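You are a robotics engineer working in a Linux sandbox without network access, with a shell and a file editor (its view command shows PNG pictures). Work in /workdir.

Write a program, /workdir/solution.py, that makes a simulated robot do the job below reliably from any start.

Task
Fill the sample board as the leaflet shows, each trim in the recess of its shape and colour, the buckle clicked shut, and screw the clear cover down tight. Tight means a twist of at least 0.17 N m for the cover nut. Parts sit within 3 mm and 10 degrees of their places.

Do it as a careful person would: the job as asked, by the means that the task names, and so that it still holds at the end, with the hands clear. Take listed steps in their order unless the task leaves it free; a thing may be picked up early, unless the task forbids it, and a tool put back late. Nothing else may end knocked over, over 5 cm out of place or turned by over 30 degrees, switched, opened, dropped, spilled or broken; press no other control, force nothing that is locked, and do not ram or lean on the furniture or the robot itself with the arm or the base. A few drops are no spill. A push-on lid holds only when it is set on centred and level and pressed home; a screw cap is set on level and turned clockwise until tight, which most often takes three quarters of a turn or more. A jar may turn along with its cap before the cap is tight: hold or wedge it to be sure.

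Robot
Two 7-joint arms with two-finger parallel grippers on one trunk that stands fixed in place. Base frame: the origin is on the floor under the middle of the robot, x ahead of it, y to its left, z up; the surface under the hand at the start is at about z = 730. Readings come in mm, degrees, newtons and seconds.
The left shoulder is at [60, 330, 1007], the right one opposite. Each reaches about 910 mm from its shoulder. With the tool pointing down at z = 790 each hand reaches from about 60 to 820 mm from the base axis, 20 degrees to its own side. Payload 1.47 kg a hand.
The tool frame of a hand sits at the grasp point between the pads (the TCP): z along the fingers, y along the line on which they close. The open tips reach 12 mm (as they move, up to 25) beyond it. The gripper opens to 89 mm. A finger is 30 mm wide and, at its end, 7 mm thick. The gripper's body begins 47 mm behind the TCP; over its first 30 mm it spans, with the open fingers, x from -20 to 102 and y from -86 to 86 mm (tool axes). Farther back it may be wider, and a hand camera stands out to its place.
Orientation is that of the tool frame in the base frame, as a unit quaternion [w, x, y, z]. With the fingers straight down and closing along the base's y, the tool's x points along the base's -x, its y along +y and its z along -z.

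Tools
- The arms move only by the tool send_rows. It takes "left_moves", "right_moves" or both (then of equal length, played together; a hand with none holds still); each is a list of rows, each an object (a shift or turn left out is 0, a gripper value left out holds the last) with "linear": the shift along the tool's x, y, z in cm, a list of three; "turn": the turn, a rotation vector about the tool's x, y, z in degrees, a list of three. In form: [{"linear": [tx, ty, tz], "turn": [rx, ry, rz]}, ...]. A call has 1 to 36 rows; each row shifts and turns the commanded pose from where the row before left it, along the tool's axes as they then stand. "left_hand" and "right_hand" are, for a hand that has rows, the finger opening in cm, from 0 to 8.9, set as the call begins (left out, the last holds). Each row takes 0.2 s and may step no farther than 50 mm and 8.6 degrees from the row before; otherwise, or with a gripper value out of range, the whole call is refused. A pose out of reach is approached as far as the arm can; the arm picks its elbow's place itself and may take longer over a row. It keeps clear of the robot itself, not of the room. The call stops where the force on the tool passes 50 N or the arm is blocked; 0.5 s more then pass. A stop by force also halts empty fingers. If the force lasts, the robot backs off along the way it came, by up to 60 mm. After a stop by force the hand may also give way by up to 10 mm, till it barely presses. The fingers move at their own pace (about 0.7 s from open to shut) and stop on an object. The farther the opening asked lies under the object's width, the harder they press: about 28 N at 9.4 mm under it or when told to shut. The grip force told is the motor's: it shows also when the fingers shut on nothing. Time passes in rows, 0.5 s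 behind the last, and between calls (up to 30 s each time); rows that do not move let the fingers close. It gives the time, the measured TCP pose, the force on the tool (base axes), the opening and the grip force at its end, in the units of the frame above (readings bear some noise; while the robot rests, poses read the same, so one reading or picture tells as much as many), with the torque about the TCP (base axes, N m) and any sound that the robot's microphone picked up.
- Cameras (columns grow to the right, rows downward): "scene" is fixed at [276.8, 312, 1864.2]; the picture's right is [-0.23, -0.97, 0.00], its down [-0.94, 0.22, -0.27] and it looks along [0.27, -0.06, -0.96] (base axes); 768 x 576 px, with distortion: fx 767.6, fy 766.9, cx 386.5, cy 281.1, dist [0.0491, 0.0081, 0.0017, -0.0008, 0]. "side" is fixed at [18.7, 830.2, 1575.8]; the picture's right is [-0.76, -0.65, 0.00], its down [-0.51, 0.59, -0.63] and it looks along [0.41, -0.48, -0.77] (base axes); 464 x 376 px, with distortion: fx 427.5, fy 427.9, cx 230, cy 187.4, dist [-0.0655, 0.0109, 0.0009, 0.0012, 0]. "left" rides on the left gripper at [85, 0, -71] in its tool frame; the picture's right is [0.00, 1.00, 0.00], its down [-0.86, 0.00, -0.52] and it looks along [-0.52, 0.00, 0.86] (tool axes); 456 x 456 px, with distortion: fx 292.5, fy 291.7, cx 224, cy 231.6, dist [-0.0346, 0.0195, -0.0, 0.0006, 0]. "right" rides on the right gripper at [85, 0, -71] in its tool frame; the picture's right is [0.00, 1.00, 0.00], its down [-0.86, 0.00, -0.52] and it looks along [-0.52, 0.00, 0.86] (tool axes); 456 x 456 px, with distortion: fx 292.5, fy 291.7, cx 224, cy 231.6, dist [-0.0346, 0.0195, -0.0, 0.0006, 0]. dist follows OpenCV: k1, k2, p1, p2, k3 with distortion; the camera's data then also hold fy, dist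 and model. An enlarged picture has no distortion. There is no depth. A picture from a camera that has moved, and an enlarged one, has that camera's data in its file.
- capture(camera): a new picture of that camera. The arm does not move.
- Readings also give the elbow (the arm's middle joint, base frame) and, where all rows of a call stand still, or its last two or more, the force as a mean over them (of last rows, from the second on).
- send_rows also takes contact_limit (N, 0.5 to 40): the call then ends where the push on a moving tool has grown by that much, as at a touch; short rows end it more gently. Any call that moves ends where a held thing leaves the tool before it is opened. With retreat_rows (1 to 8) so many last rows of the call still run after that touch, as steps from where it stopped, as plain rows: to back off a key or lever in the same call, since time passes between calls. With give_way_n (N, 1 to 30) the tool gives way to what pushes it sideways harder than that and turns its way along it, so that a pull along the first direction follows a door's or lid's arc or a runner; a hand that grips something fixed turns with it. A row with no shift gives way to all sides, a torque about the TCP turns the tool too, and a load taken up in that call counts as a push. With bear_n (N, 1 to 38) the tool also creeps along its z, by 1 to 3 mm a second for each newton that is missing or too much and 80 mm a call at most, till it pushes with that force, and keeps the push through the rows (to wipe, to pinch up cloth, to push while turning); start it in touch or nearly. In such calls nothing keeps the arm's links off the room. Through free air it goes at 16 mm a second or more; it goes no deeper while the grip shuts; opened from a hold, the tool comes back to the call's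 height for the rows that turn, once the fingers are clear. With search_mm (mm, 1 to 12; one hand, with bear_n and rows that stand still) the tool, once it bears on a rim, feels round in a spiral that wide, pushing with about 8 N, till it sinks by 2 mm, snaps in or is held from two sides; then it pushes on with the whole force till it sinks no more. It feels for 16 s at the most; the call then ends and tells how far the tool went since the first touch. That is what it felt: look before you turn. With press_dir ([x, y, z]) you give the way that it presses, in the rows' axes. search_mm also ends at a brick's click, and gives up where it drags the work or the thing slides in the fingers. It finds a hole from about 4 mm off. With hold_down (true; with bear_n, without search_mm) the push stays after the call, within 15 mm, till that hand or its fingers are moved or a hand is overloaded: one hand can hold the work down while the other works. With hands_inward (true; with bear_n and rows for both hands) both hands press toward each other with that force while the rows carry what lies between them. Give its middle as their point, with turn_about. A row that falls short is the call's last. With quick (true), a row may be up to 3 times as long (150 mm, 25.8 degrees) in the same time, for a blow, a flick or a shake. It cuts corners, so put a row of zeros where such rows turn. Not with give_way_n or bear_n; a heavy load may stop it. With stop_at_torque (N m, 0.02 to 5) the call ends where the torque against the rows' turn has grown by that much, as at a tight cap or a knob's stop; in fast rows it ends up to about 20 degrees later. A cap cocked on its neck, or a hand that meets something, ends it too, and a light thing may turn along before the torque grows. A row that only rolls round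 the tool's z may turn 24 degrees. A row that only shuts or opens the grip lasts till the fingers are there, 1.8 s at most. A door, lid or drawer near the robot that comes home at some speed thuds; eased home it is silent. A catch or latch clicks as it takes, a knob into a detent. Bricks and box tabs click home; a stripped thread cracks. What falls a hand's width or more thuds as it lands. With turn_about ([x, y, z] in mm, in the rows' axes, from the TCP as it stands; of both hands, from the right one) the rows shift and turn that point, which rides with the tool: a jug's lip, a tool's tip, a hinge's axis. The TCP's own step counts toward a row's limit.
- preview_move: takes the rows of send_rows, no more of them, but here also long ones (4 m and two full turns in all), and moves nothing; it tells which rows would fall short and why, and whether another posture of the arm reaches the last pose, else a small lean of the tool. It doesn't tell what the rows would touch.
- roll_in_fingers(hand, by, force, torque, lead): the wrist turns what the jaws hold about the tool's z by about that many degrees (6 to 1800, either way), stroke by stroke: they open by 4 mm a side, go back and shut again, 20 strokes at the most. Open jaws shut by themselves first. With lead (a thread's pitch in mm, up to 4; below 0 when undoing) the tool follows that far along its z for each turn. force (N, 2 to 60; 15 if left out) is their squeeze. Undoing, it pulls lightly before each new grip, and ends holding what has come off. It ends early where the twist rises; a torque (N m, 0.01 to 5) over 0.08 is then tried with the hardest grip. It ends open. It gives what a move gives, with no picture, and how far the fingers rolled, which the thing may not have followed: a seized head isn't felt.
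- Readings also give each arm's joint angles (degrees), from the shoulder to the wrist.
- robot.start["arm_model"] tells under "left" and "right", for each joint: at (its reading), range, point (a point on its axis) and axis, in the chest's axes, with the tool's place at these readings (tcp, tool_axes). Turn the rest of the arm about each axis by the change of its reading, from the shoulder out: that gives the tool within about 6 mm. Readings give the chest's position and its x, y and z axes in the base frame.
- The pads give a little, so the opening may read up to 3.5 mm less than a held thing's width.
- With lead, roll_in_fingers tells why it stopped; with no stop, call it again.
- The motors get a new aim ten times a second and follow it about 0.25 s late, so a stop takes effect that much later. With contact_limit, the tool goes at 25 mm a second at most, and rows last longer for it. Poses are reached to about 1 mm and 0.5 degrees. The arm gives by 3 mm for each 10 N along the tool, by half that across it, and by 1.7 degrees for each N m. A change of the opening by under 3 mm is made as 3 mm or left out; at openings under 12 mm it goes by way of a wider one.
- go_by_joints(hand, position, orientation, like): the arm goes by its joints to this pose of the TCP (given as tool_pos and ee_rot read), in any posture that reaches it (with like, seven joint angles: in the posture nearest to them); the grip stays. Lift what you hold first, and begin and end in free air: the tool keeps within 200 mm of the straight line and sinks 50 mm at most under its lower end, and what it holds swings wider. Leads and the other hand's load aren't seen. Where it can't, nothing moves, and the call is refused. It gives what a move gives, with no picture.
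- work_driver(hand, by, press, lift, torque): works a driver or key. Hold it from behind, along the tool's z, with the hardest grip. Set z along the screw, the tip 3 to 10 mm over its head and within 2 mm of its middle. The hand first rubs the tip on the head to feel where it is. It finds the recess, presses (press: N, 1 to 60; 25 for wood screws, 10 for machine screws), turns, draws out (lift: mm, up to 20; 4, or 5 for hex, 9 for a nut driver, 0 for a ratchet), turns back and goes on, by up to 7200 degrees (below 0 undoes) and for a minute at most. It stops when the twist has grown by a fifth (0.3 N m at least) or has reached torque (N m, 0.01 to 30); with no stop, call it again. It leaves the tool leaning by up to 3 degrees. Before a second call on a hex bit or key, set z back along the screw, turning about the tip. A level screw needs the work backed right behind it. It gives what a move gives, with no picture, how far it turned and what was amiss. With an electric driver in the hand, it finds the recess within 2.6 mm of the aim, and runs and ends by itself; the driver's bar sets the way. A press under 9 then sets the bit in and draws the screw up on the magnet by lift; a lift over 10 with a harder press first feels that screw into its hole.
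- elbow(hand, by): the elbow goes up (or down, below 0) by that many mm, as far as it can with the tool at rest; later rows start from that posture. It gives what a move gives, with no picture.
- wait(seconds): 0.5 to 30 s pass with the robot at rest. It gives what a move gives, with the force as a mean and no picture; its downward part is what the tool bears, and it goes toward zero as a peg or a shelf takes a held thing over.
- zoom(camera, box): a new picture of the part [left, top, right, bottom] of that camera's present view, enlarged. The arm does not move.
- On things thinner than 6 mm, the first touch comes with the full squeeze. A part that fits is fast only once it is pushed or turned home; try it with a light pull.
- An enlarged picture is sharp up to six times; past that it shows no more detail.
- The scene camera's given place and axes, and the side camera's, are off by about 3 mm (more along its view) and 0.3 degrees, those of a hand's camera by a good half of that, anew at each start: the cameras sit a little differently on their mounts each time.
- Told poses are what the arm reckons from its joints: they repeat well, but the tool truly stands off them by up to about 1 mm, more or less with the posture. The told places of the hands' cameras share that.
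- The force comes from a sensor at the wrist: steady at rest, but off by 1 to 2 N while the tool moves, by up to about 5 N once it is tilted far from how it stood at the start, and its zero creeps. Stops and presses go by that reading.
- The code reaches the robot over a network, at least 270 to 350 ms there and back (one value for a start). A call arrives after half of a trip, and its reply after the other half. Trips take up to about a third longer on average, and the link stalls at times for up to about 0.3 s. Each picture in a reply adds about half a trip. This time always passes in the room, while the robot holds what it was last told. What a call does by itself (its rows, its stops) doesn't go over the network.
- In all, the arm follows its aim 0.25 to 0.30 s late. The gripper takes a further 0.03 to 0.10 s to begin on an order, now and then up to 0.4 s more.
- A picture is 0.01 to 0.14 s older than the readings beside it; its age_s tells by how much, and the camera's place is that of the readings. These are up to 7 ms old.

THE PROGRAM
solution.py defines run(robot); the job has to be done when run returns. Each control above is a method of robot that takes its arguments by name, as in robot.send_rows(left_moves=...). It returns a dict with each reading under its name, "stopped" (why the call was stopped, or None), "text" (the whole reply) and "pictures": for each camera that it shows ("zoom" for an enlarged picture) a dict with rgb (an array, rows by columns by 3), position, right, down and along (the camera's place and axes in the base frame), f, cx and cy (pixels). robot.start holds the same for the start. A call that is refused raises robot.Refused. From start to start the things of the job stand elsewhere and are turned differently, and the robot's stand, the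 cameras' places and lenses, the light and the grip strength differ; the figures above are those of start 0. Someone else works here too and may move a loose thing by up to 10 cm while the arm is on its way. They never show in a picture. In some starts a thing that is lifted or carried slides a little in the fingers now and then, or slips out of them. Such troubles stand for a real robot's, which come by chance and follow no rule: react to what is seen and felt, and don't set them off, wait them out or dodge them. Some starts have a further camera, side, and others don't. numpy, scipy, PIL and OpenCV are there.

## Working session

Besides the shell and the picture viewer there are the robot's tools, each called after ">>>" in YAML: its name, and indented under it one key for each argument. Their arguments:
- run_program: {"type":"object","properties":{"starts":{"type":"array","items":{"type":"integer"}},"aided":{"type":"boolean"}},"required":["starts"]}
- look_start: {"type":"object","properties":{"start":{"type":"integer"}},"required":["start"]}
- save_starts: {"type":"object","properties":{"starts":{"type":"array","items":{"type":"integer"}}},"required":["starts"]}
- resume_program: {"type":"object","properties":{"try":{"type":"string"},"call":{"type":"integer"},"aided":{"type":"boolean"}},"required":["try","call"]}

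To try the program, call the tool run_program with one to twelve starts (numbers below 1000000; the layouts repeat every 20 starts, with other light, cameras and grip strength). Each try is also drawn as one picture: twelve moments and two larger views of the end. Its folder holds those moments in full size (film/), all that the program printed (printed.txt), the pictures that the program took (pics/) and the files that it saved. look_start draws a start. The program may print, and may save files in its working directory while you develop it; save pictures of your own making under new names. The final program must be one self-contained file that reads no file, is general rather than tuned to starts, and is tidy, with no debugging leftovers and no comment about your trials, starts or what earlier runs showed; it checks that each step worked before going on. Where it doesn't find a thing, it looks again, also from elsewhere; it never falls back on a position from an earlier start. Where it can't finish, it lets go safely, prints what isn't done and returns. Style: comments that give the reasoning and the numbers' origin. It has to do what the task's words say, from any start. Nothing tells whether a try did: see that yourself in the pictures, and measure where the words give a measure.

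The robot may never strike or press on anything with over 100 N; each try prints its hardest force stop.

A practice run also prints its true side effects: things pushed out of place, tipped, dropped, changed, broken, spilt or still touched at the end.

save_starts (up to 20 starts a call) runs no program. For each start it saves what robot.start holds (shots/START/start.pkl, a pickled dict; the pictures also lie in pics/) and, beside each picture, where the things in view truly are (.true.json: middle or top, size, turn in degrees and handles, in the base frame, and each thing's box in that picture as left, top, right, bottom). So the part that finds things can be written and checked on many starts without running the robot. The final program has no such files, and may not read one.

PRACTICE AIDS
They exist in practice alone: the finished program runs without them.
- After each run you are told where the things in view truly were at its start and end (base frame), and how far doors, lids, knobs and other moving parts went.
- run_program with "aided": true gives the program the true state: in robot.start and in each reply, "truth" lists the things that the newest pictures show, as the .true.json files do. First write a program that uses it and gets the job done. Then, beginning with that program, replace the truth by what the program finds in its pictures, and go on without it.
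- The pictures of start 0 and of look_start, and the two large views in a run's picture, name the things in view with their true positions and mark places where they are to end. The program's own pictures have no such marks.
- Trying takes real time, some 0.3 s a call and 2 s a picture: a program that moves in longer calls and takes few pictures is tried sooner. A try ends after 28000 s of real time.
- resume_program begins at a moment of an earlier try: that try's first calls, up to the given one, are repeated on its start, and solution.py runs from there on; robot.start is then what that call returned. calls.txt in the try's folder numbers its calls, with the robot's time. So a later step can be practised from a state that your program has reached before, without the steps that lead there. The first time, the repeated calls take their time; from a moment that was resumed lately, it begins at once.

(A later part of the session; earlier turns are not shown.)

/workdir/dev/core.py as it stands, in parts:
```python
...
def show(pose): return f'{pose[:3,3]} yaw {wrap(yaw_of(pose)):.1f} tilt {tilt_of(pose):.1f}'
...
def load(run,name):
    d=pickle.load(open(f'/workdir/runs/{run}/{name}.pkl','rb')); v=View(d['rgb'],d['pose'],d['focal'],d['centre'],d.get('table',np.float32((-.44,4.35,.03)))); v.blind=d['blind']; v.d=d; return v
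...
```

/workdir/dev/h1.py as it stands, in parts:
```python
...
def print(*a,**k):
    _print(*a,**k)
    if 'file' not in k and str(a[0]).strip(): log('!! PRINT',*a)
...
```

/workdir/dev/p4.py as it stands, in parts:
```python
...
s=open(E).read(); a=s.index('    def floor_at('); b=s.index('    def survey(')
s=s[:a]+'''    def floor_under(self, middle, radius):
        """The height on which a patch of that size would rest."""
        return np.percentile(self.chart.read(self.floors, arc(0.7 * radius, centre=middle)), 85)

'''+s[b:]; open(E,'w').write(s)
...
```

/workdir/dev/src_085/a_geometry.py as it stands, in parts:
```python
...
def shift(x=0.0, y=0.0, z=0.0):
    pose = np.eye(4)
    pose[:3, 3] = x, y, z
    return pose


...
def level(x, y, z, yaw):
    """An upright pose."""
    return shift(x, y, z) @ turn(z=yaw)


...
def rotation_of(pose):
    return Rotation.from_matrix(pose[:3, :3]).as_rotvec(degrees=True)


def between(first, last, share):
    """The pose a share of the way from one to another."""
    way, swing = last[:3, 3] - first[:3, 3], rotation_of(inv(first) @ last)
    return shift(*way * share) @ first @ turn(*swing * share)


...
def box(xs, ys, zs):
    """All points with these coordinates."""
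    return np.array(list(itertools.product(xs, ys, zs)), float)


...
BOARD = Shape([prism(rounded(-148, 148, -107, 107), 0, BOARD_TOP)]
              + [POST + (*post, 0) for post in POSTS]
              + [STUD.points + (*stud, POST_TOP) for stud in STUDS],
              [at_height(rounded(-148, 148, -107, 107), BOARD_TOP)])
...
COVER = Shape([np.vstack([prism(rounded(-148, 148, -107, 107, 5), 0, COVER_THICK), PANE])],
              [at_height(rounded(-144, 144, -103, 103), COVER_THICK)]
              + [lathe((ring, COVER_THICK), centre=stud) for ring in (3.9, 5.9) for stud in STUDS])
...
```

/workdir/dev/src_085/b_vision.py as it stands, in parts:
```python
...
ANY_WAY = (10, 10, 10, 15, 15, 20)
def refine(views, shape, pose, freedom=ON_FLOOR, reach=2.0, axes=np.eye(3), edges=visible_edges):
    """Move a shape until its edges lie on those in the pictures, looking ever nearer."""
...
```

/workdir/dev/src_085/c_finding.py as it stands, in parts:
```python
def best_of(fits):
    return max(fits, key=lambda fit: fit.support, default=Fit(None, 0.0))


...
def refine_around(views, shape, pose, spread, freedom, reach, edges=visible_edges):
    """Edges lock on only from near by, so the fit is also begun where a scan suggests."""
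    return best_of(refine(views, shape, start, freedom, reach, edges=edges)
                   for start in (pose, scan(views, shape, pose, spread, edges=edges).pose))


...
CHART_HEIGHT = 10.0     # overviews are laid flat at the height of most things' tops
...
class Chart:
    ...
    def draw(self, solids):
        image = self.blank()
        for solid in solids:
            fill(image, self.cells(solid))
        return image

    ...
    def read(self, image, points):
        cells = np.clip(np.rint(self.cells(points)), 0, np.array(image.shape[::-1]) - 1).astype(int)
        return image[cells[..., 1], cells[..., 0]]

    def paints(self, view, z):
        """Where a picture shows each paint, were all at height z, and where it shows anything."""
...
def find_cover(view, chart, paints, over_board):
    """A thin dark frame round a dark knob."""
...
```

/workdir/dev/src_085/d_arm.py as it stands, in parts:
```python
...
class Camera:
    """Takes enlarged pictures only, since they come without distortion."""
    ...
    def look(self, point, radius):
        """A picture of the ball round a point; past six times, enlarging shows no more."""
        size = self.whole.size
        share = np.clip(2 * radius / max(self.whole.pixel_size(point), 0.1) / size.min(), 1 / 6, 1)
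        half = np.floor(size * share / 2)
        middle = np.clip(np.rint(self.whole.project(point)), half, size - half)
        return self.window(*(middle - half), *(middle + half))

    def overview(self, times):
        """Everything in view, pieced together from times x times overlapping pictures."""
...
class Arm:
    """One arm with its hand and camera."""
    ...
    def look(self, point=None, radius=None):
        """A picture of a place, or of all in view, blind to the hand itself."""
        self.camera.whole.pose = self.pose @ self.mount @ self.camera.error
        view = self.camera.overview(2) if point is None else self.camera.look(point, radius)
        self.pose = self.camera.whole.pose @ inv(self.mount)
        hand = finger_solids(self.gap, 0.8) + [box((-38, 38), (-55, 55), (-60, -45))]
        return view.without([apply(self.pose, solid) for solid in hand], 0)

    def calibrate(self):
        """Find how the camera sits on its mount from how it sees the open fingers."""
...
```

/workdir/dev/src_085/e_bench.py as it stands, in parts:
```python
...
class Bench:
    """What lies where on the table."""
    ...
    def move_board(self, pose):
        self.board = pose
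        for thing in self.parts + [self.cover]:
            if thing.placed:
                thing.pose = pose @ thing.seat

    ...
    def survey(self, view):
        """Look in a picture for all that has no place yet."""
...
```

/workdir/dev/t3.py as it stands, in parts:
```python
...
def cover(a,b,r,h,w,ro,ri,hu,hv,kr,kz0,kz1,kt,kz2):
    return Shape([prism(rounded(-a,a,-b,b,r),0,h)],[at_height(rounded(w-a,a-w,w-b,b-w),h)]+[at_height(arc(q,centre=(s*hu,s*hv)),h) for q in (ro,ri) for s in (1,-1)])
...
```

```bash
cd /workdir && sed -n 1,150p src/c_finding.py | sed -n 55,150p; sed -n 1,215p src/e_bench.py; for n in 1222 1227 1232 1237; do cat runs/085_start174/pics/${n}_zoom.json | cut -c1-45; echo; done
```

```text
    greenish = abs(-(found[:, 0] + found[:, 2]) / 2 - 0.22) < 0.11
    if otherwise is None or greenish.mean() > 0.2:
        return np.median(found[greenish], 0)
    return otherwise


CHART_HEIGHT = 10.0     # overviews are laid flat at the height of most things' tops


def along_sight(view, pose, point, rise):
    """A pose moved toward the camera until a point of it lies so much higher."""
    sight = view.pose[:3, 3] - point
    return shift(*sight * rise / sight[2]) @ pose


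class Chart:
    """A grid over the table, with columns along x and rows along y."""

    def __init__(self, middle, half, step=1.0):
        half = np.ceil(np.broadcast_to(half, 2) / step).astype(int)
        self.low, self.step = middle - half * step, step
        self.places = self.low + step * np.dstack(np.meshgrid(*map(np.arange, 2 * half + 1)))

    def cells(self, points):
        return (np.asarray(points)[..., :2] - self.low) / self.step

    def blank(self):
        return np.zeros(self.places.shape[:2], np.float32)

    def points(self, z):
        return np.dstack([self.places, self.blank() + z])

    def draw(self, solids):
        image = self.blank()
        for solid in solids:
            fill(image, self.cells(solid))
        return image

    def relief(self, solids):
        """How high solids stand over each cell."""
        image = self.blank()
        for solid in sorted(solids, key=lambda solid: solid[:, 2].max()):
            fill(image, self.cells(solid), solid[:, 2].max())
        return image

    def read(self, image, points):
        cells = np.clip(np.rint(self.cells(points)), 0, np.array(image.shape[::-1]) - 1).astype(int)
        return image[cells[..., 1], cells[..., 0]]

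    def paints(self, view, z):
        """Where a picture shows each paint, were all at height z, and where it shows anything."""
        points = self.points(z)
        found = tones(sample(view.smooth, view.project(points))) - view.table
        # Shade changes the brightness far more than the hue, so brightness counts a quarter.
        weights, known = np.float32((1, 1 / 16, 1)), np.float32(list(PAINTS.values()))
        nearest = (found @ (known * weights).T - known ** 2 @ weights / 2).argmax(2)
        seen = view.shows(points)
        return {name: seen & (nearest == k) for k, name in enumerate(PAINTS)}, seen


def widen(image, radius):
    """Grow what is high in an image, or shrink it by a negative radius."""
    work = cv2.dilate if radius > 0 else cv2.erode
    return work(image.astype(np.float32), disc(abs(radius)))


def distance_to(mask):
    return cv2.distanceTransform(np.uint8(~mask), cv2.DIST_L2, 3)


def large_areas(mask):
    """The outlines of a mask's areas of more than 50 square cm, with thin bridges cut."""
    outlines, _ = cv2.findContours(np.uint8(widen(widen(mask, -3), 3)), cv2.RETR_EXTERNAL,
                                   cv2.CHAIN_APPROX_SIMPLE)
    return [outline for outline in outlines if cv2.contourArea(outline) > 5000]


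def balanced(inner, outer):
    """A stencil that gives 1 where the inner part is wholly covered and the outer not at all."""
    return inner / inner.sum() - outer / outer.sum()


def correlate(image, stencil):
    return cv2.matchTemplate(np.float32(image), stencil, cv2.TM_CCORR)


def lay_stencil(chart, mask, inner, outer, yaws):
    """Where on the table a large flat thing fits best.  The stencil comes in 1 mm cells."""
    def coarse(image):
        return cv2.blur(image.astype(np.float32), (3, 3))[::3, ::3]

    evidence, stencil, half, found = coarse(mask), 9 * balanced(inner, outer), len(inner) // 2, []
    for yaw in yaws:
        rotation = cv2.getRotationMatrix2D((half, half), -yaw, 1)
        turned = cv2.warpAffine(stencil, rotation, inner.shape)
        _, score, _, corner = cv2.minMaxLoc(correlate(evidence, coarse(turned)))


# ---------------------------------------------------------------- the bench

class Thing:
    """A loose thing: what it looks like, where it lies and where on the board it belongs."""

    def __init__(self, name, shape, colour, seat):
        self.name, self.shape, self.colour, self.seat = name, shape, colour, seat
        self.pose = self.last_seen = None
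        self.placed = False     # it is on its seat and goes along with the board
        self.done = False       # and is clicked shut or screwed tight, if it has to be
        self.not_at = []        # where a close look did not find it
        self.failed = []        # the tool's poses in grasps that came to nothing
        self.setbacks = 0

    def lose(self, why="is not where it was"):
        """Give up the place where it was thought to be."""
        self.not_at.append(self.middle)
        self.forget()
        raise Setback(f"the {self.name} {why}")

    def forget(self):
        self.last_seen, self.pose, self.placed, self.done = self.pose, None, False, False

    @property
    def middle(self):
        return apply(self.pose, self.shape.middle)

    @property
    def solids(self):
        return self.shape.at(self.pose)

    @property
    def points(self):
        return apply(self.pose, self.shape.points)

    @property
    def floor(self):
        return self.points[:, 2].min()

    @property
    def top(self):
        return self.points[:, 2].max()

    def has_failed(self, tool):
        """Whether a grasp much like this one has come to nothing."""
        return any(apart(tool, other) < 15 and norm(rotation_of(inv(tool) @ other)) < 20
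                   for other in self.failed)

    def overlaps(self, other):
        return depth_inside(hull(other.points), self.points).max() > 0


class Bench:
    """What lies where on the table."""

    def __init__(self):
        self.chart = Chart(np.array([550, 100]), (430, 830))    # all that the arms can reach
        self.trims = [Thing(*trim) for trim in trims()]
        self.socket = next(trim for trim in self.trims if trim.shape is SOCKET)
        self.plug = Thing("buckle plug", PLUG, "black", self.socket.seat @ PLUG_HOME)
        self.cover = Thing("cover", COVER, "black", shift(z=POST_TOP))
        self.nuts = [Thing(name, NUT, "yellow", shift(*stud, POST_TOP + COVER_THICK))
                     for name, stud in zip(("far cover nut", "near cover nut"), STUDS)]
        self.parts = self.trims + [self.plug] + self.nuts
        self.board = self.rack = self.cover_came_from = None
        self.bare = self.chart.blank() > 0      # cells that show the table or a known thing
        self.floors = self.chart.blank()        # how high a part would rest on each cell
        self.clutter = self.chart.blank()       # how high unknown things may stand there

    def recheck(self, view):
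        """Forget all that a picture does not show in its old place."""
        def stays(shape, pose):
            return refine([view], shape, pose, (0.3, 0.3, 0, 0, 0, 0.3), 1.0).support > 0.6

        self.bare[:] = False
        if self.board is not None and not stays(BOARD, self.board):
            self.board = None
        for thing in self.known():
            if not thing.placed and not stays(thing.shape, thing.pose):
                thing.forget()

    def is_laid_out(self):
        return self.board is not None and self.rack is not None

    def known(self, without=None):
        return [thing for thing in self.parts + [self.cover]
                if thing.pose is not None and thing is not without]

    def move_board(self, pose):
        self.board = pose
        for thing in self.parts + [self.cover]:
            if thing.placed:
                thing.pose = pose @ thing.seat

    def board_in(self, view):
        """The board's pose as one picture of all of it shows it."""
        on_table = shift(z=-self.board[2, 3]) @ self.board
        fit = refine_around([view], BOARD, on_table, 12, (9, 9, 1, 0, 0, 3), 3.0)
        if fit.support < 0.55:
            raise Setback("the board is not where it was")
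        return fit.pose

    def board_edges(self, view, shape, pose):
        """The edges of the board and of the trims that it holds."""
        found = [visible_edges(view, shape, pose)]
        for trim, rim in zip(self.trims, RIMS):
            if trim.placed:
                points, normals = proud_edges(view, trim.shape, pose @ trim.seat)
                found.append((apply(trim.seat, points[::3]), normals[::3]))
            else:
                found.append(recess_edges(view, shape, pose, [rim]))
        return joined(found)

    def track_board(self, views, carried=()):
        """The board lies loose, so it is measured anew next to each piece of work.

        The trims in it have play, so its recesses have the last word.
        """
        views = [view.without(carried, 0.3) for view in views]
        freedom = (3, 3, 0.3, 0, 0, 1)
        fit = refine_around(views, BOARD, self.board, 6, freedom, 2.0, self.board_edges)
        if fit.support < 0.4:
            raise Setback("the board is not where it was")
        self.move_board(fit.pose)
        solids = [solid for part in self.known(self.cover) for solid in part.solids]
        views = [view.without(solids, 0.3) for view in views]
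        fit = refine(views, BOARD, fit.pose, (0.7, 0.7, 0.3, 0, 0, 0.3), 1.0, edges=recess_edges)
        self.move_board(fit.pose)

    def over_board(self, point, inset=0):
        return (abs(apply(inv(self.board), point)[:2]) < BOARD_HALF - inset).all()

    def slabs(self):
        """The board's and the rack's slab, and the rack's rails."""
        return BOARD.at(self.board)[:1] + RACK.at(self.rack)

    def in_gap(self, thing):
        """Whether a thing lies between the board and the rack, where the fingers have no room."""
        distances = [-depth_inside(hull(slab), thing.middle) for slab in self.slabs()[:2]]
        return min(distances) > -3 and sum(distances) < 40

    def covered(self):
        """Whether any of the cover lies over the board."""
        cover = self.cover.pose
        return cover is not None and any(map(self.over_board, apply(cover, PANE)))

    def floor_under(self, middle, radius):
        """The height on which a patch of that size would rest."""
        return np.percentile(self.chart.read(self.floors, arc(0.7 * radius, centre=middle)), 85)

    def survey(self, view):
        """Look in a picture for all that has no place yet."""
        chart = self.chart
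        paints, _ = chart.paints(view, CHART_HEIGHT)
        if not self.bare.any():
            if (board := find_board(view, chart, paints)) is not None:
                self.move_board(board)
            if (rack := find_rack(view, chart, paints)) is not None:
                self.rack = rack
        if not self.is_laid_out():
            return
        if self.cover.pose is None:
            self.cover.pose = find_cover(view, chart, paints, self.over_board)
        flats = self.slabs() + ([] if self.cover.pose is None else self.cover.solids)
        self.floors = chart.relief(flats)
        table = cv2.drawContours(chart.blank(), large_areas(paints["table"]), -1, 1, cv2.FILLED)
        self.bare |= table * paints["table"] + widen(chart.draw(flats), 12) > 0
        self.find_parts(view, paints)
        self.guess_clutter(view.on_plane(view.project(part.points), CHART_HEIGHT)
                           for part in self.known(self.cover))

    def on_table(self):
        """The bare table with its holes of up to 60 mm, which leaves out the leaflet's pictures."""
        return distance_to(distance_to(self.bare) > 30) > 30

    def explained(self, colours):
        """All that is known to show some colours: the parts and the pictures in their recesses."""
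        rims = [rim for rim, trim in zip(RIMS, self.trims) if trim.colour in colours]
        parts = [part for part in self.known(self.cover) if part.colour in colours]
        return [apply(self.board, rim) for rim in rims] + [part.points for part in parts]

    def recognise(self, view, part, mask):
        """A part's pose among the patches of its colour, or None.  A toggle may stand on it."""
        taken, likely, half_width = self.explained([part.colour]), [], part.shape.width / 2
        toggles = [other.points for other in self.known() if other.shape is TOGGLE]
        view = view.without(taken + toggles)
        taken += [arc(7, centre=place[:2]) for place in part.not_at]
        for middle, radius in patches(self.chart, mask):
            if radius > 0.6 * half_width:
                play, floor = abs(radius - half_width) + 6, self.floor_under(middle, radius)
                likely += match_outline(view, part.shape, part.colour, middle, play, floor, taken)
        fit = best_of(confirm([view], part.shape, rough, (5, 5, 0, 0, 0, 10))
                      for rough in likeliest(likely))
        # Weak likenesses count only until two of them have proved false.
        return fit.pose if fit.support > (0.45 if len(part.not_at) < 2 else 0.6) else None

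    def find_parts(self, view, paints):
        """Toggles first, which may stand on the others, then from large to small."""
        missing, on_table = [part for part in self.parts if part.pose is None], self.on_table()
        missing.sort(key=lambda part: (part.shape is not TOGGLE, -part.shape.radius))
        for part in missing:
            part.pose = self.recognise(view, part, paints[part.colour] & on_table)
        for part, under in itertools.product(missing, self.known(self.cover)):
            if (part.shape is TOGGLE and part.pose is not None and under.shape is not TOGGLE
                    and part.overlaps(under)):
                part.pose = along_sight(view, part.pose, part.middle, under.top - part.floor)

    def guess_place(self, view, part):
        """Where a part that was not recognised is worth a close look, or None.

        It may stand on edge; and in its own recess it looks much like the picture printed there.
        """
        knob = [] if self.cover.pose is None else KNOB.at(self.cover.pose)
{"position": [430.3, 73.0, 989.8], "right": [

{"position": [499.8, 227.5, 989.3], "right": 

{"position": [432.8, 540.7, 954.1], "right": 

{"position": [484.8, 379.1, 954.2], "right": 
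```

```bash
cd /workdir && cat > dev/r0.py <<'EOF'
exec(open('/workdir/dev/core.py').read())
import os
class Replay:
    def __init__(s,d):
        s.d=d; n=d.split('start')[1]; s.k=0
        s.F=sorted(glob.glob(d+'/pics/*_zoom.json'),key=lambda f:int(os.path.basename(f).split('_')[0]))
        s.J=[json.load(open(f)) for f in s.F]
        s.calls=[int(l.split()[0]) for l in open(d+'/calls.txt') if l.split()[-1]=='zoom']
        s.start=pickle.load(open(f'/workdir/shots/{n}/start.pkl','rb'))
        s.arms=[Arm(s,x) for x in ('left','right')]
        for a in s.arms:
            if a.calibrate()<=0.85: a.calibrate()
    def pic(s,k):
        j={a:np.array(b) if isinstance(b,list) else b for a,b in s.J[k].items()}; j['rgb']=cv2.imread(s.F[k][:-4]+'png')[:,:,::-1].copy(); return j
    def zoom(s,**kw): s.k+=1; return {'pictures':{'zoom':s.pic(s.k-1)}}
    def wide(s,k): s.k=k; return s.arms[0].look()
    def true_up(s,k):
        V=[s.wide(k),s.wide(k+4)]; mid=(V[0].pose[:2,3]+V[1].pose[:2,3])/2
        b=Bench(); b.board=level(*mid,0,-90); b.board=between(*map(b.board_in,V),.5); s.arms[0].true_up(V,b.board); return b
EOF
cat > dev/r3.py <<'EOF'
exec(open('/workdir/dev/r0.py').read())
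r=Replay('/workdir/runs/085_start174'); b=r.true_up(-16)
V=[r.wide(-8),r.wide(-4)]
pose=level(459,459,0,-14)
fits=[refine_around(V,COVER,pose,10,f,3.0) for f in ((9,9,9,0,0,5),ANY_WAY)]
for f in fits: print(show(f.pose),f.support,[refine([v],COVER,f.pose,(0,0,0,0,0,0),.5).support for v in V])
cv2.imwrite('dev/v.png',np.hstack([draw(v,[(COVER,fits[0].pose)]) for v in V]))
EOF
python3 dev/r3.py; sed -n 1,45p src/c_finding.py
```

```text
[458.18 458.49   1.01] yaw -14.2 tilt 0.0 0.8123876290351881 [np.float64(0.846628357884698), np.float64(0.7766045392806843)]
[458.4  458.49   1.01] yaw -14.2 tilt 0.1 0.8156889436044986 [np.float64(0.8455707788427897), np.float64(0.784454812522896)]


def best_of(fits):
    return max(fits, key=lambda fit: fit.support, default=Fit(None, 0.0))


def plainer(plain, odd):
    """The fit with fewer liberties, unless the other is clearly better."""
    return odd if odd.support > plain.support + 0.06 else plain


def scan(views, shape, pose, spread, rises=(0,), edges=visible_edges):
    """Shift a shape to where its edges meet most contrast: sideways, and toward the last camera."""
    sight = views[-1].pose[:3, 3] - apply(pose, shape.middle)
    steps = np.linspace(-spread, spread, 9)
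    offsets = (box(steps, steps, (0,))[:, None] + np.outer(rises, sight / sight[2])).reshape(-1, 3)
    scores = np.zeros(len(offsets))
    for view in views:
        points, normals = edges(view, shape, pose)
        shown = np.flatnonzero(view.shows(apply(pose, points)))
        shown = shown[::len(shown) // 100 + 1]
        if len(shown):
            points = apply(pose, points[shown])
            pixels = view.project(points + offsets[:, None])
            across = normals[shown] * np.maximum(spread / 5 / view.pixel_size(points), 1)[:, None]
            one, other = sample(view.smooth, pixels + across), sample(view.smooth, pixels - across)
            scores += np.minimum(abs(one - other).sum(2) / ((one + other).sum(2) + 80), 0.1).mean(1)
    return Fit(shift(*offsets[scores.argmax()]) @ pose, scores.max())


def refine_around(views, shape, pose, spread, freedom, reach, edges=visible_edges):
    """Edges lock on only from near by, so the fit is also begun where a scan suggests."""
    return best_of(refine(views, shape, start, freedom, reach, edges=edges)
                   for start in (pose, scan(views, shape, pose, spread, edges=edges).pose))


# ---------------------------------------------------------------- finding things

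# Each paint's log red/green, log green and log blue/green, read off the things' faces.  The
# table's values are subtracted, which takes out the camera's exposure and colour cast.
PAINTS = {"table": (0, -0.1, 0), "wood": (0.5, -0.3, -0.25), "board": (0.3, 0.2, 0.02),
          "white": (0.2, 0.47, 0.17), "black": (0.18, -0.95, 0.18), "red": (1.38, -1.0, 0.12),
          "yellow": (0.43, 0, -1.05), "green": (-0.45, -0.3, -0.39), "blue": (-0.3, -0.5, 0.68),
          "purple": (0.45, -0.8, 0.7), "pink": (0.66, -0.25, 0.27), "orange": (0.81, -0.4, -0.58)}
```

View /workdir/dev/v.png

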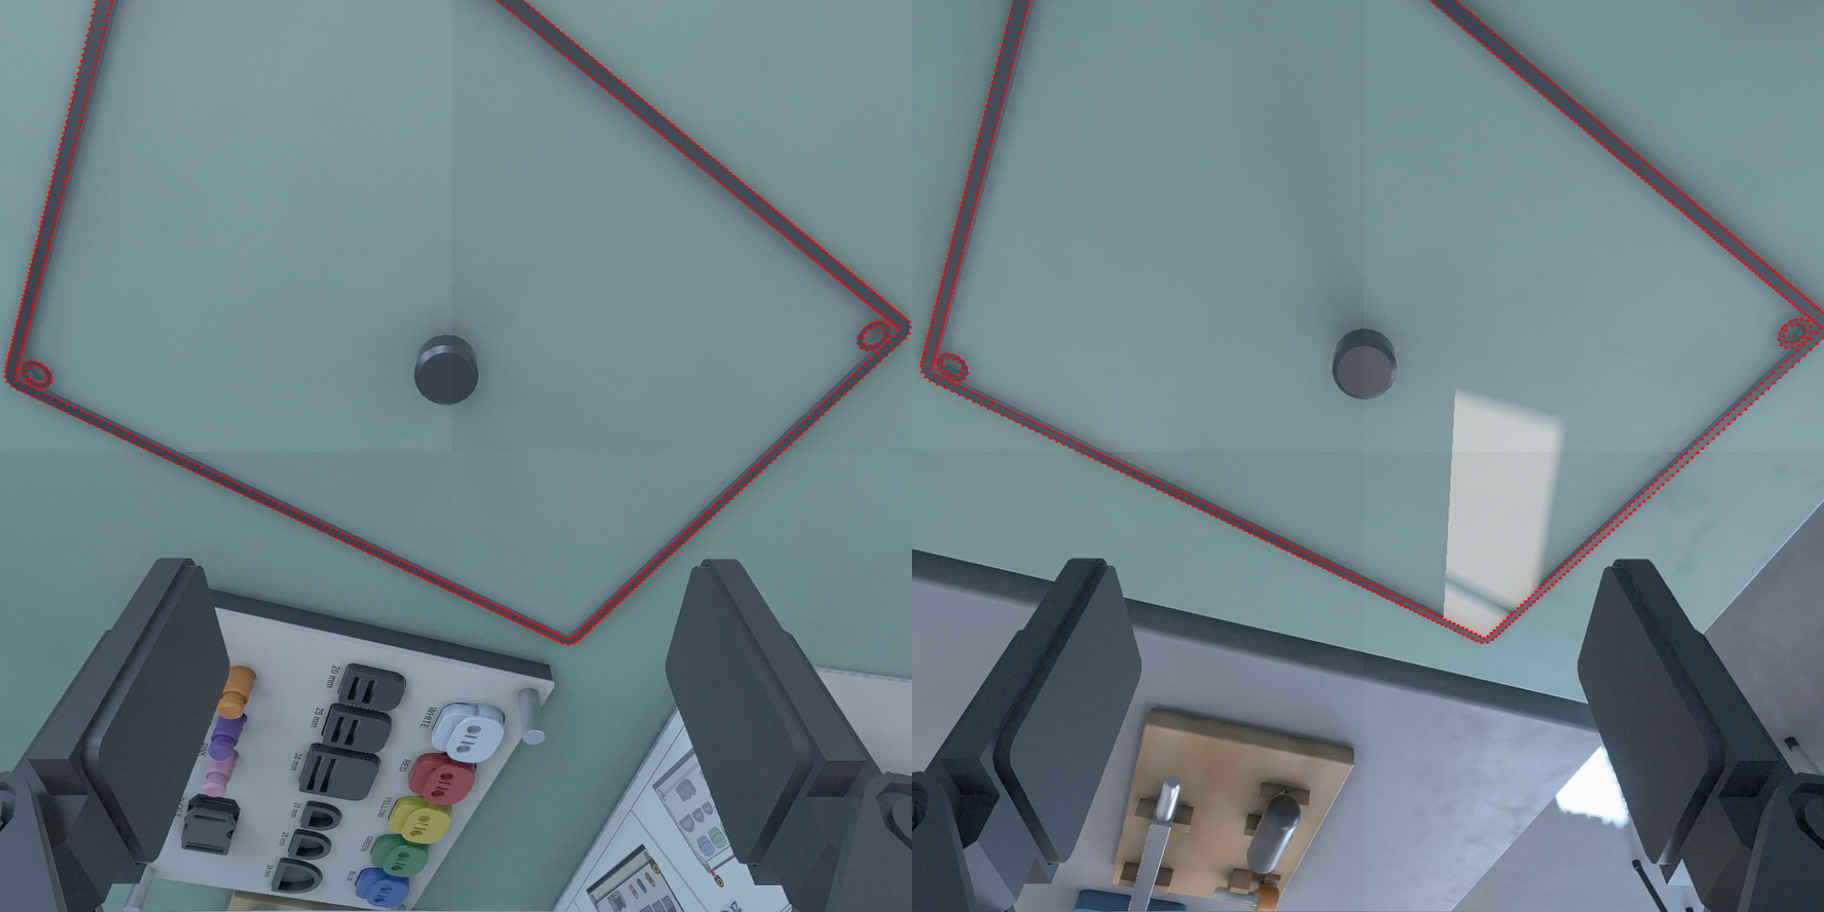

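```bash
cd /workdir && cat > dev/r4.py <<'EOF'
exec(open('/workdir/dev/r0.py').read())
r=Replay('/workdir/runs/085_start174'); k0=r.k
print(k0,[(k,r.calls[k],round(j['position'][2])) for k,j in enumerate(r.J[:60])])
scene=Camera(r,'scene'); bench=Bench(); v=scene.overview(3); bench.survey(v); print(show(bench.board),bench.cover.pose is not None and show(bench.cover.pose))
view=scene.look(bench.board[:3,3],200)
guesses=(shift(*a)@bench.board for a in box((0,-6,6),(0,-6,6),(0,)))
as_told=best_of(refine([view],BOARD,p,(9,9,4,0,0,3),4.0) for p in guesses)
V=[r.wide(r.k),r.wide(r.k)]; bench.move_board(between(*map(bench.board_in,V),.5)); r.arms[0].true_up(V,bench.board)
print('told',show(as_told.pose),as_told.support,'hand',show(bench.board),r.arms[0].camera.error[:3,3],rotation_of(r.arms[0].camera.error))
scene.error=scene.error@inv(view.pose)@bench.board@inv(as_told.pose)@view.pose
ks=[k for k in range(len(r.J)-8) if all(r.J[k+i]['position']==r.J[k0]['position'] for i in range(9)) and r.J[k+9]['position']!=r.J[k0]['position']]
W=[r.wide(-8),r.wide(-4)]
for k in ks[-5:]:
    r.k=k; v=scene.overview(3); p,_=bench.chart.paints(v,CHART_HEIGHT); c=find_cover(v,bench.chart,p,bench.over_board); print(r.calls[k],show(c))
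    for f in ((9,9,9,0,0,5),ANY_WAY):
        f=refine_around(W,COVER,c,10,f,3.0); print('    ',show(f.pose),round(f.support,2))
pickle.dump(c,open('/tmp/c.pkl','wb'))
EOF
python3 dev/r4.py
```

```text
4 [(0, 1, 1063), (1, 2, 1063), (2, 4, 1144), (3, 5, 1144), (4, 7, 1885), (5, 8, 1885), (6, 9, 1885), (7, 10, 1885), (8, 11, 1885), (9, 12, 1885), (10, 13, 1885), (11, 14, 1885), (12, 15, 1885), (13, 16, 1885), (14, 20, 990), (15, 21, 990), (16, 22, 990), (17, 23, 990), (18, 25, 990), (19, 26, 990), (20, 27, 990), (21, 28, 990), (22, 31, 1885), (23, 32, 1885), (24, 33, 1885), (25, 34, 1885), (26, 35, 1885), (27, 36, 1885), (28, 37, 1885), (29, 38, 1885), (30, 39, 1885), (31, 43, 874), (32, 45, 874), (33, 48, 829), (34, 61, 874), (35, 63, 874), (36, 66, 830), (37, 70, 1885), (38, 71, 1885), (39, 72, 1885), (40, 73, 1885), (41, 74, 1885), (42, 75, 1885), (43, 76, 1885), (44, 77, 1885), (45, 78, 1885), (46, 82, 874), (47, 84, 874), (48, 87, 829), (49, 91, 860), (50, 92, 860), (51, 97, 887), (52, 99, 887), (53, 101, 874), (54, 103, 873), (55, 106, 828), (56, 111, 859), (57, 112, 859), (58, 117, 886), (59, 119, 886)]
[469.85 138.65   0.  ] yaw -89.7 tilt 0.0 [463.09 447.52  -4.39] yaw 165.8 tilt 0.5
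told [469.6  138.19   1.19] yaw -89.7 tilt 0.0 0.7209093511468813 hand [464.62 150.28   0.56] yaw -89.8 tilt 0.0 [ 0.38  0.06 -0.9 ] [-0.39 -0.07 -0.13]
858 [458.72 459.67  -5.1 ] yaw 165.7 tilt 0.5
     [458.19 458.63  -2.43] yaw 165.9 tilt 0.5 0.4
     [458.51 458.02  -2.94] yaw 166.0 tilt 1.4 0.49
905 [458.73 459.69  -5.13] yaw 165.7 tilt 0.5
     [458.21 458.63  -2.43] yaw 165.9 tilt 0.5 0.4
     [458.51 458.02  -2.94] yaw 166.0 tilt 1.4 0.49
1017 [458.71 459.68  -5.1 ] yaw 165.7 tilt 0.5
     [458.18 458.63  -2.44] yaw 165.9 tilt 0.5 0.4
     [458.46 458.48  -2.21] yaw 165.9 tilt 0.2 0.43
1050 [458.72 459.65  -5.07] yaw 165.7 tilt 0.5
     [458.2  458.63  -2.43] yaw 165.9 tilt 0.5 0.4
     [458.51 458.02  -2.94] yaw 166.0 tilt 1.4 0.49
1083 [458.71 459.63  -5.02] yaw 165.7 tilt 0.5
     [458.19 458.64  -2.44] yaw 165.9 tilt 0.5 0.4
     [458.46 458.48  -2.21] yaw 165.9 tilt 0.2 0.44
```

```bash
cd /workdir && wc -l src/* && cat dev/r4.py && cat dev/r0.py && cat dev/build.sh && cat dev/sub.py
```

```text
   292 src/a_geometry.py
   204 src/b_vision.py
   380 src/c_finding.py
   409 src/d_arm.py
   521 src/e_bench.py
   269 src/f_handler.py
   447 src/g_job.py
  2522 total
exec(open('/workdir/dev/r0.py').read())
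r=Replay('/workdir/runs/085_start174'); k0=r.k
print(k0,[(k,r.calls[k],round(j['position'][2])) for k,j in enumerate(r.J[:60])])
scene=Camera(r,'scene'); bench=Bench(); v=scene.overview(3); bench.survey(v); print(show(bench.board),bench.cover.pose is not None and show(bench.cover.pose))
view=scene.look(bench.board[:3,3],200)
guesses=(shift(*a)@bench.board for a in box((0,-6,6),(0,-6,6),(0,)))
as_told=best_of(refine([view],BOARD,p,(9,9,4,0,0,3),4.0) for p in guesses)
V=[r.wide(r.k),r.wide(r.k)]; bench.move_board(between(*map(bench.board_in,V),.5)); r.arms[0].true_up(V,bench.board)
print('told',show(as_told.pose),as_told.support,'hand',show(bench.board),r.arms[0].camera.error[:3,3],rotation_of(r.arms[0].camera.error))
scene.error=scene.error@inv(view.pose)@bench.board@inv(as_told.pose)@view.pose
ks=[k for k in range(len(r.J)-8) if all(r.J[k+i]['position']==r.J[k0]['position'] for i in range(9)) and r.J[k+9]['position']!=r.J[k0]['position']]
W=[r.wide(-8),r.wide(-4)]
for k in ks[-5:]:
    r.k=k; v=scene.overview(3); p,_=bench.chart.paints(v,CHART_HEIGHT); c=find_cover(v,bench.chart,p,bench.over_board); print(r.calls[k],show(c))
    for f in ((9,9,9,0,0,5),ANY_WAY):
        f=refine_around(W,COVER,c,10,f,3.0); print('    ',show(f.pose),round(f.support,2))
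pickle.dump(c,open('/tmp/c.pkl','wb'))
exec(open('/workdir/dev/core.py').read())
import os
class Replay:
    def __init__(s,d):
        s.d=d; n=d.split('start')[1]; s.k=0
        s.F=sorted(glob.glob(d+'/pics/*_zoom.json'),key=lambda f:int(os.path.basename(f).split('_')[0]))
        s.J=[json.load(open(f)) for f in s.F]
        s.calls=[int(l.split()[0]) for l in open(d+'/calls.txt') if l.split()[-1]=='zoom']
        s.start=pickle.load(open(f'/workdir/shots/{n}/start.pkl','rb'))
        s.arms=[Arm(s,x) for x in ('left','right')]
        for a in s.arms:
            if a.calibrate()<=0.85: a.calibrate()
    def pic(s,k):
        j={a:np.array(b) if isinstance(b,list) else b for a,b in s.J[k].items()}; j['rgb']=cv2.imread(s.F[k][:-4]+'png')[:,:,::-1].copy(); return j
    def zoom(s,**kw): s.k+=1; return {'pictures':{'zoom':s.pic(s.k-1)}}
    def wide(s,k): s.k=k; return s.arms[0].look()
    def true_up(s,k):
        V=[s.wide(k),s.wide(k+4)]; mid=(V[0].pose[:2,3]+V[1].pose[:2,3])/2
        b=Bench(); b.board=level(*mid,0,-90); b.board=between(*map(b.board_in,V),.5); s.arms[0].true_up(V,b.board); return b
#!/bin/bash
# usage: build.sh [dev harness files...]
cd /workdir; cat src/*.py "$@" > solution.py; python3 -m py_compile solution.py && wc -l solution.py; rm -rf __pycache__
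def sub(path, old, new):
    s=open(path).read(); assert s.count(old)==1,(path,old,s.count(old)); open(path,'w').write(s.replace(old,new))
A,B,C,D,E,F,G=['/workdir/src/'+n+'.py' for n in 'a_geometry b_vision c_finding d_arm e_bench f_handler g_job'.split()]
H='/workdir/dev/h1.py'
```

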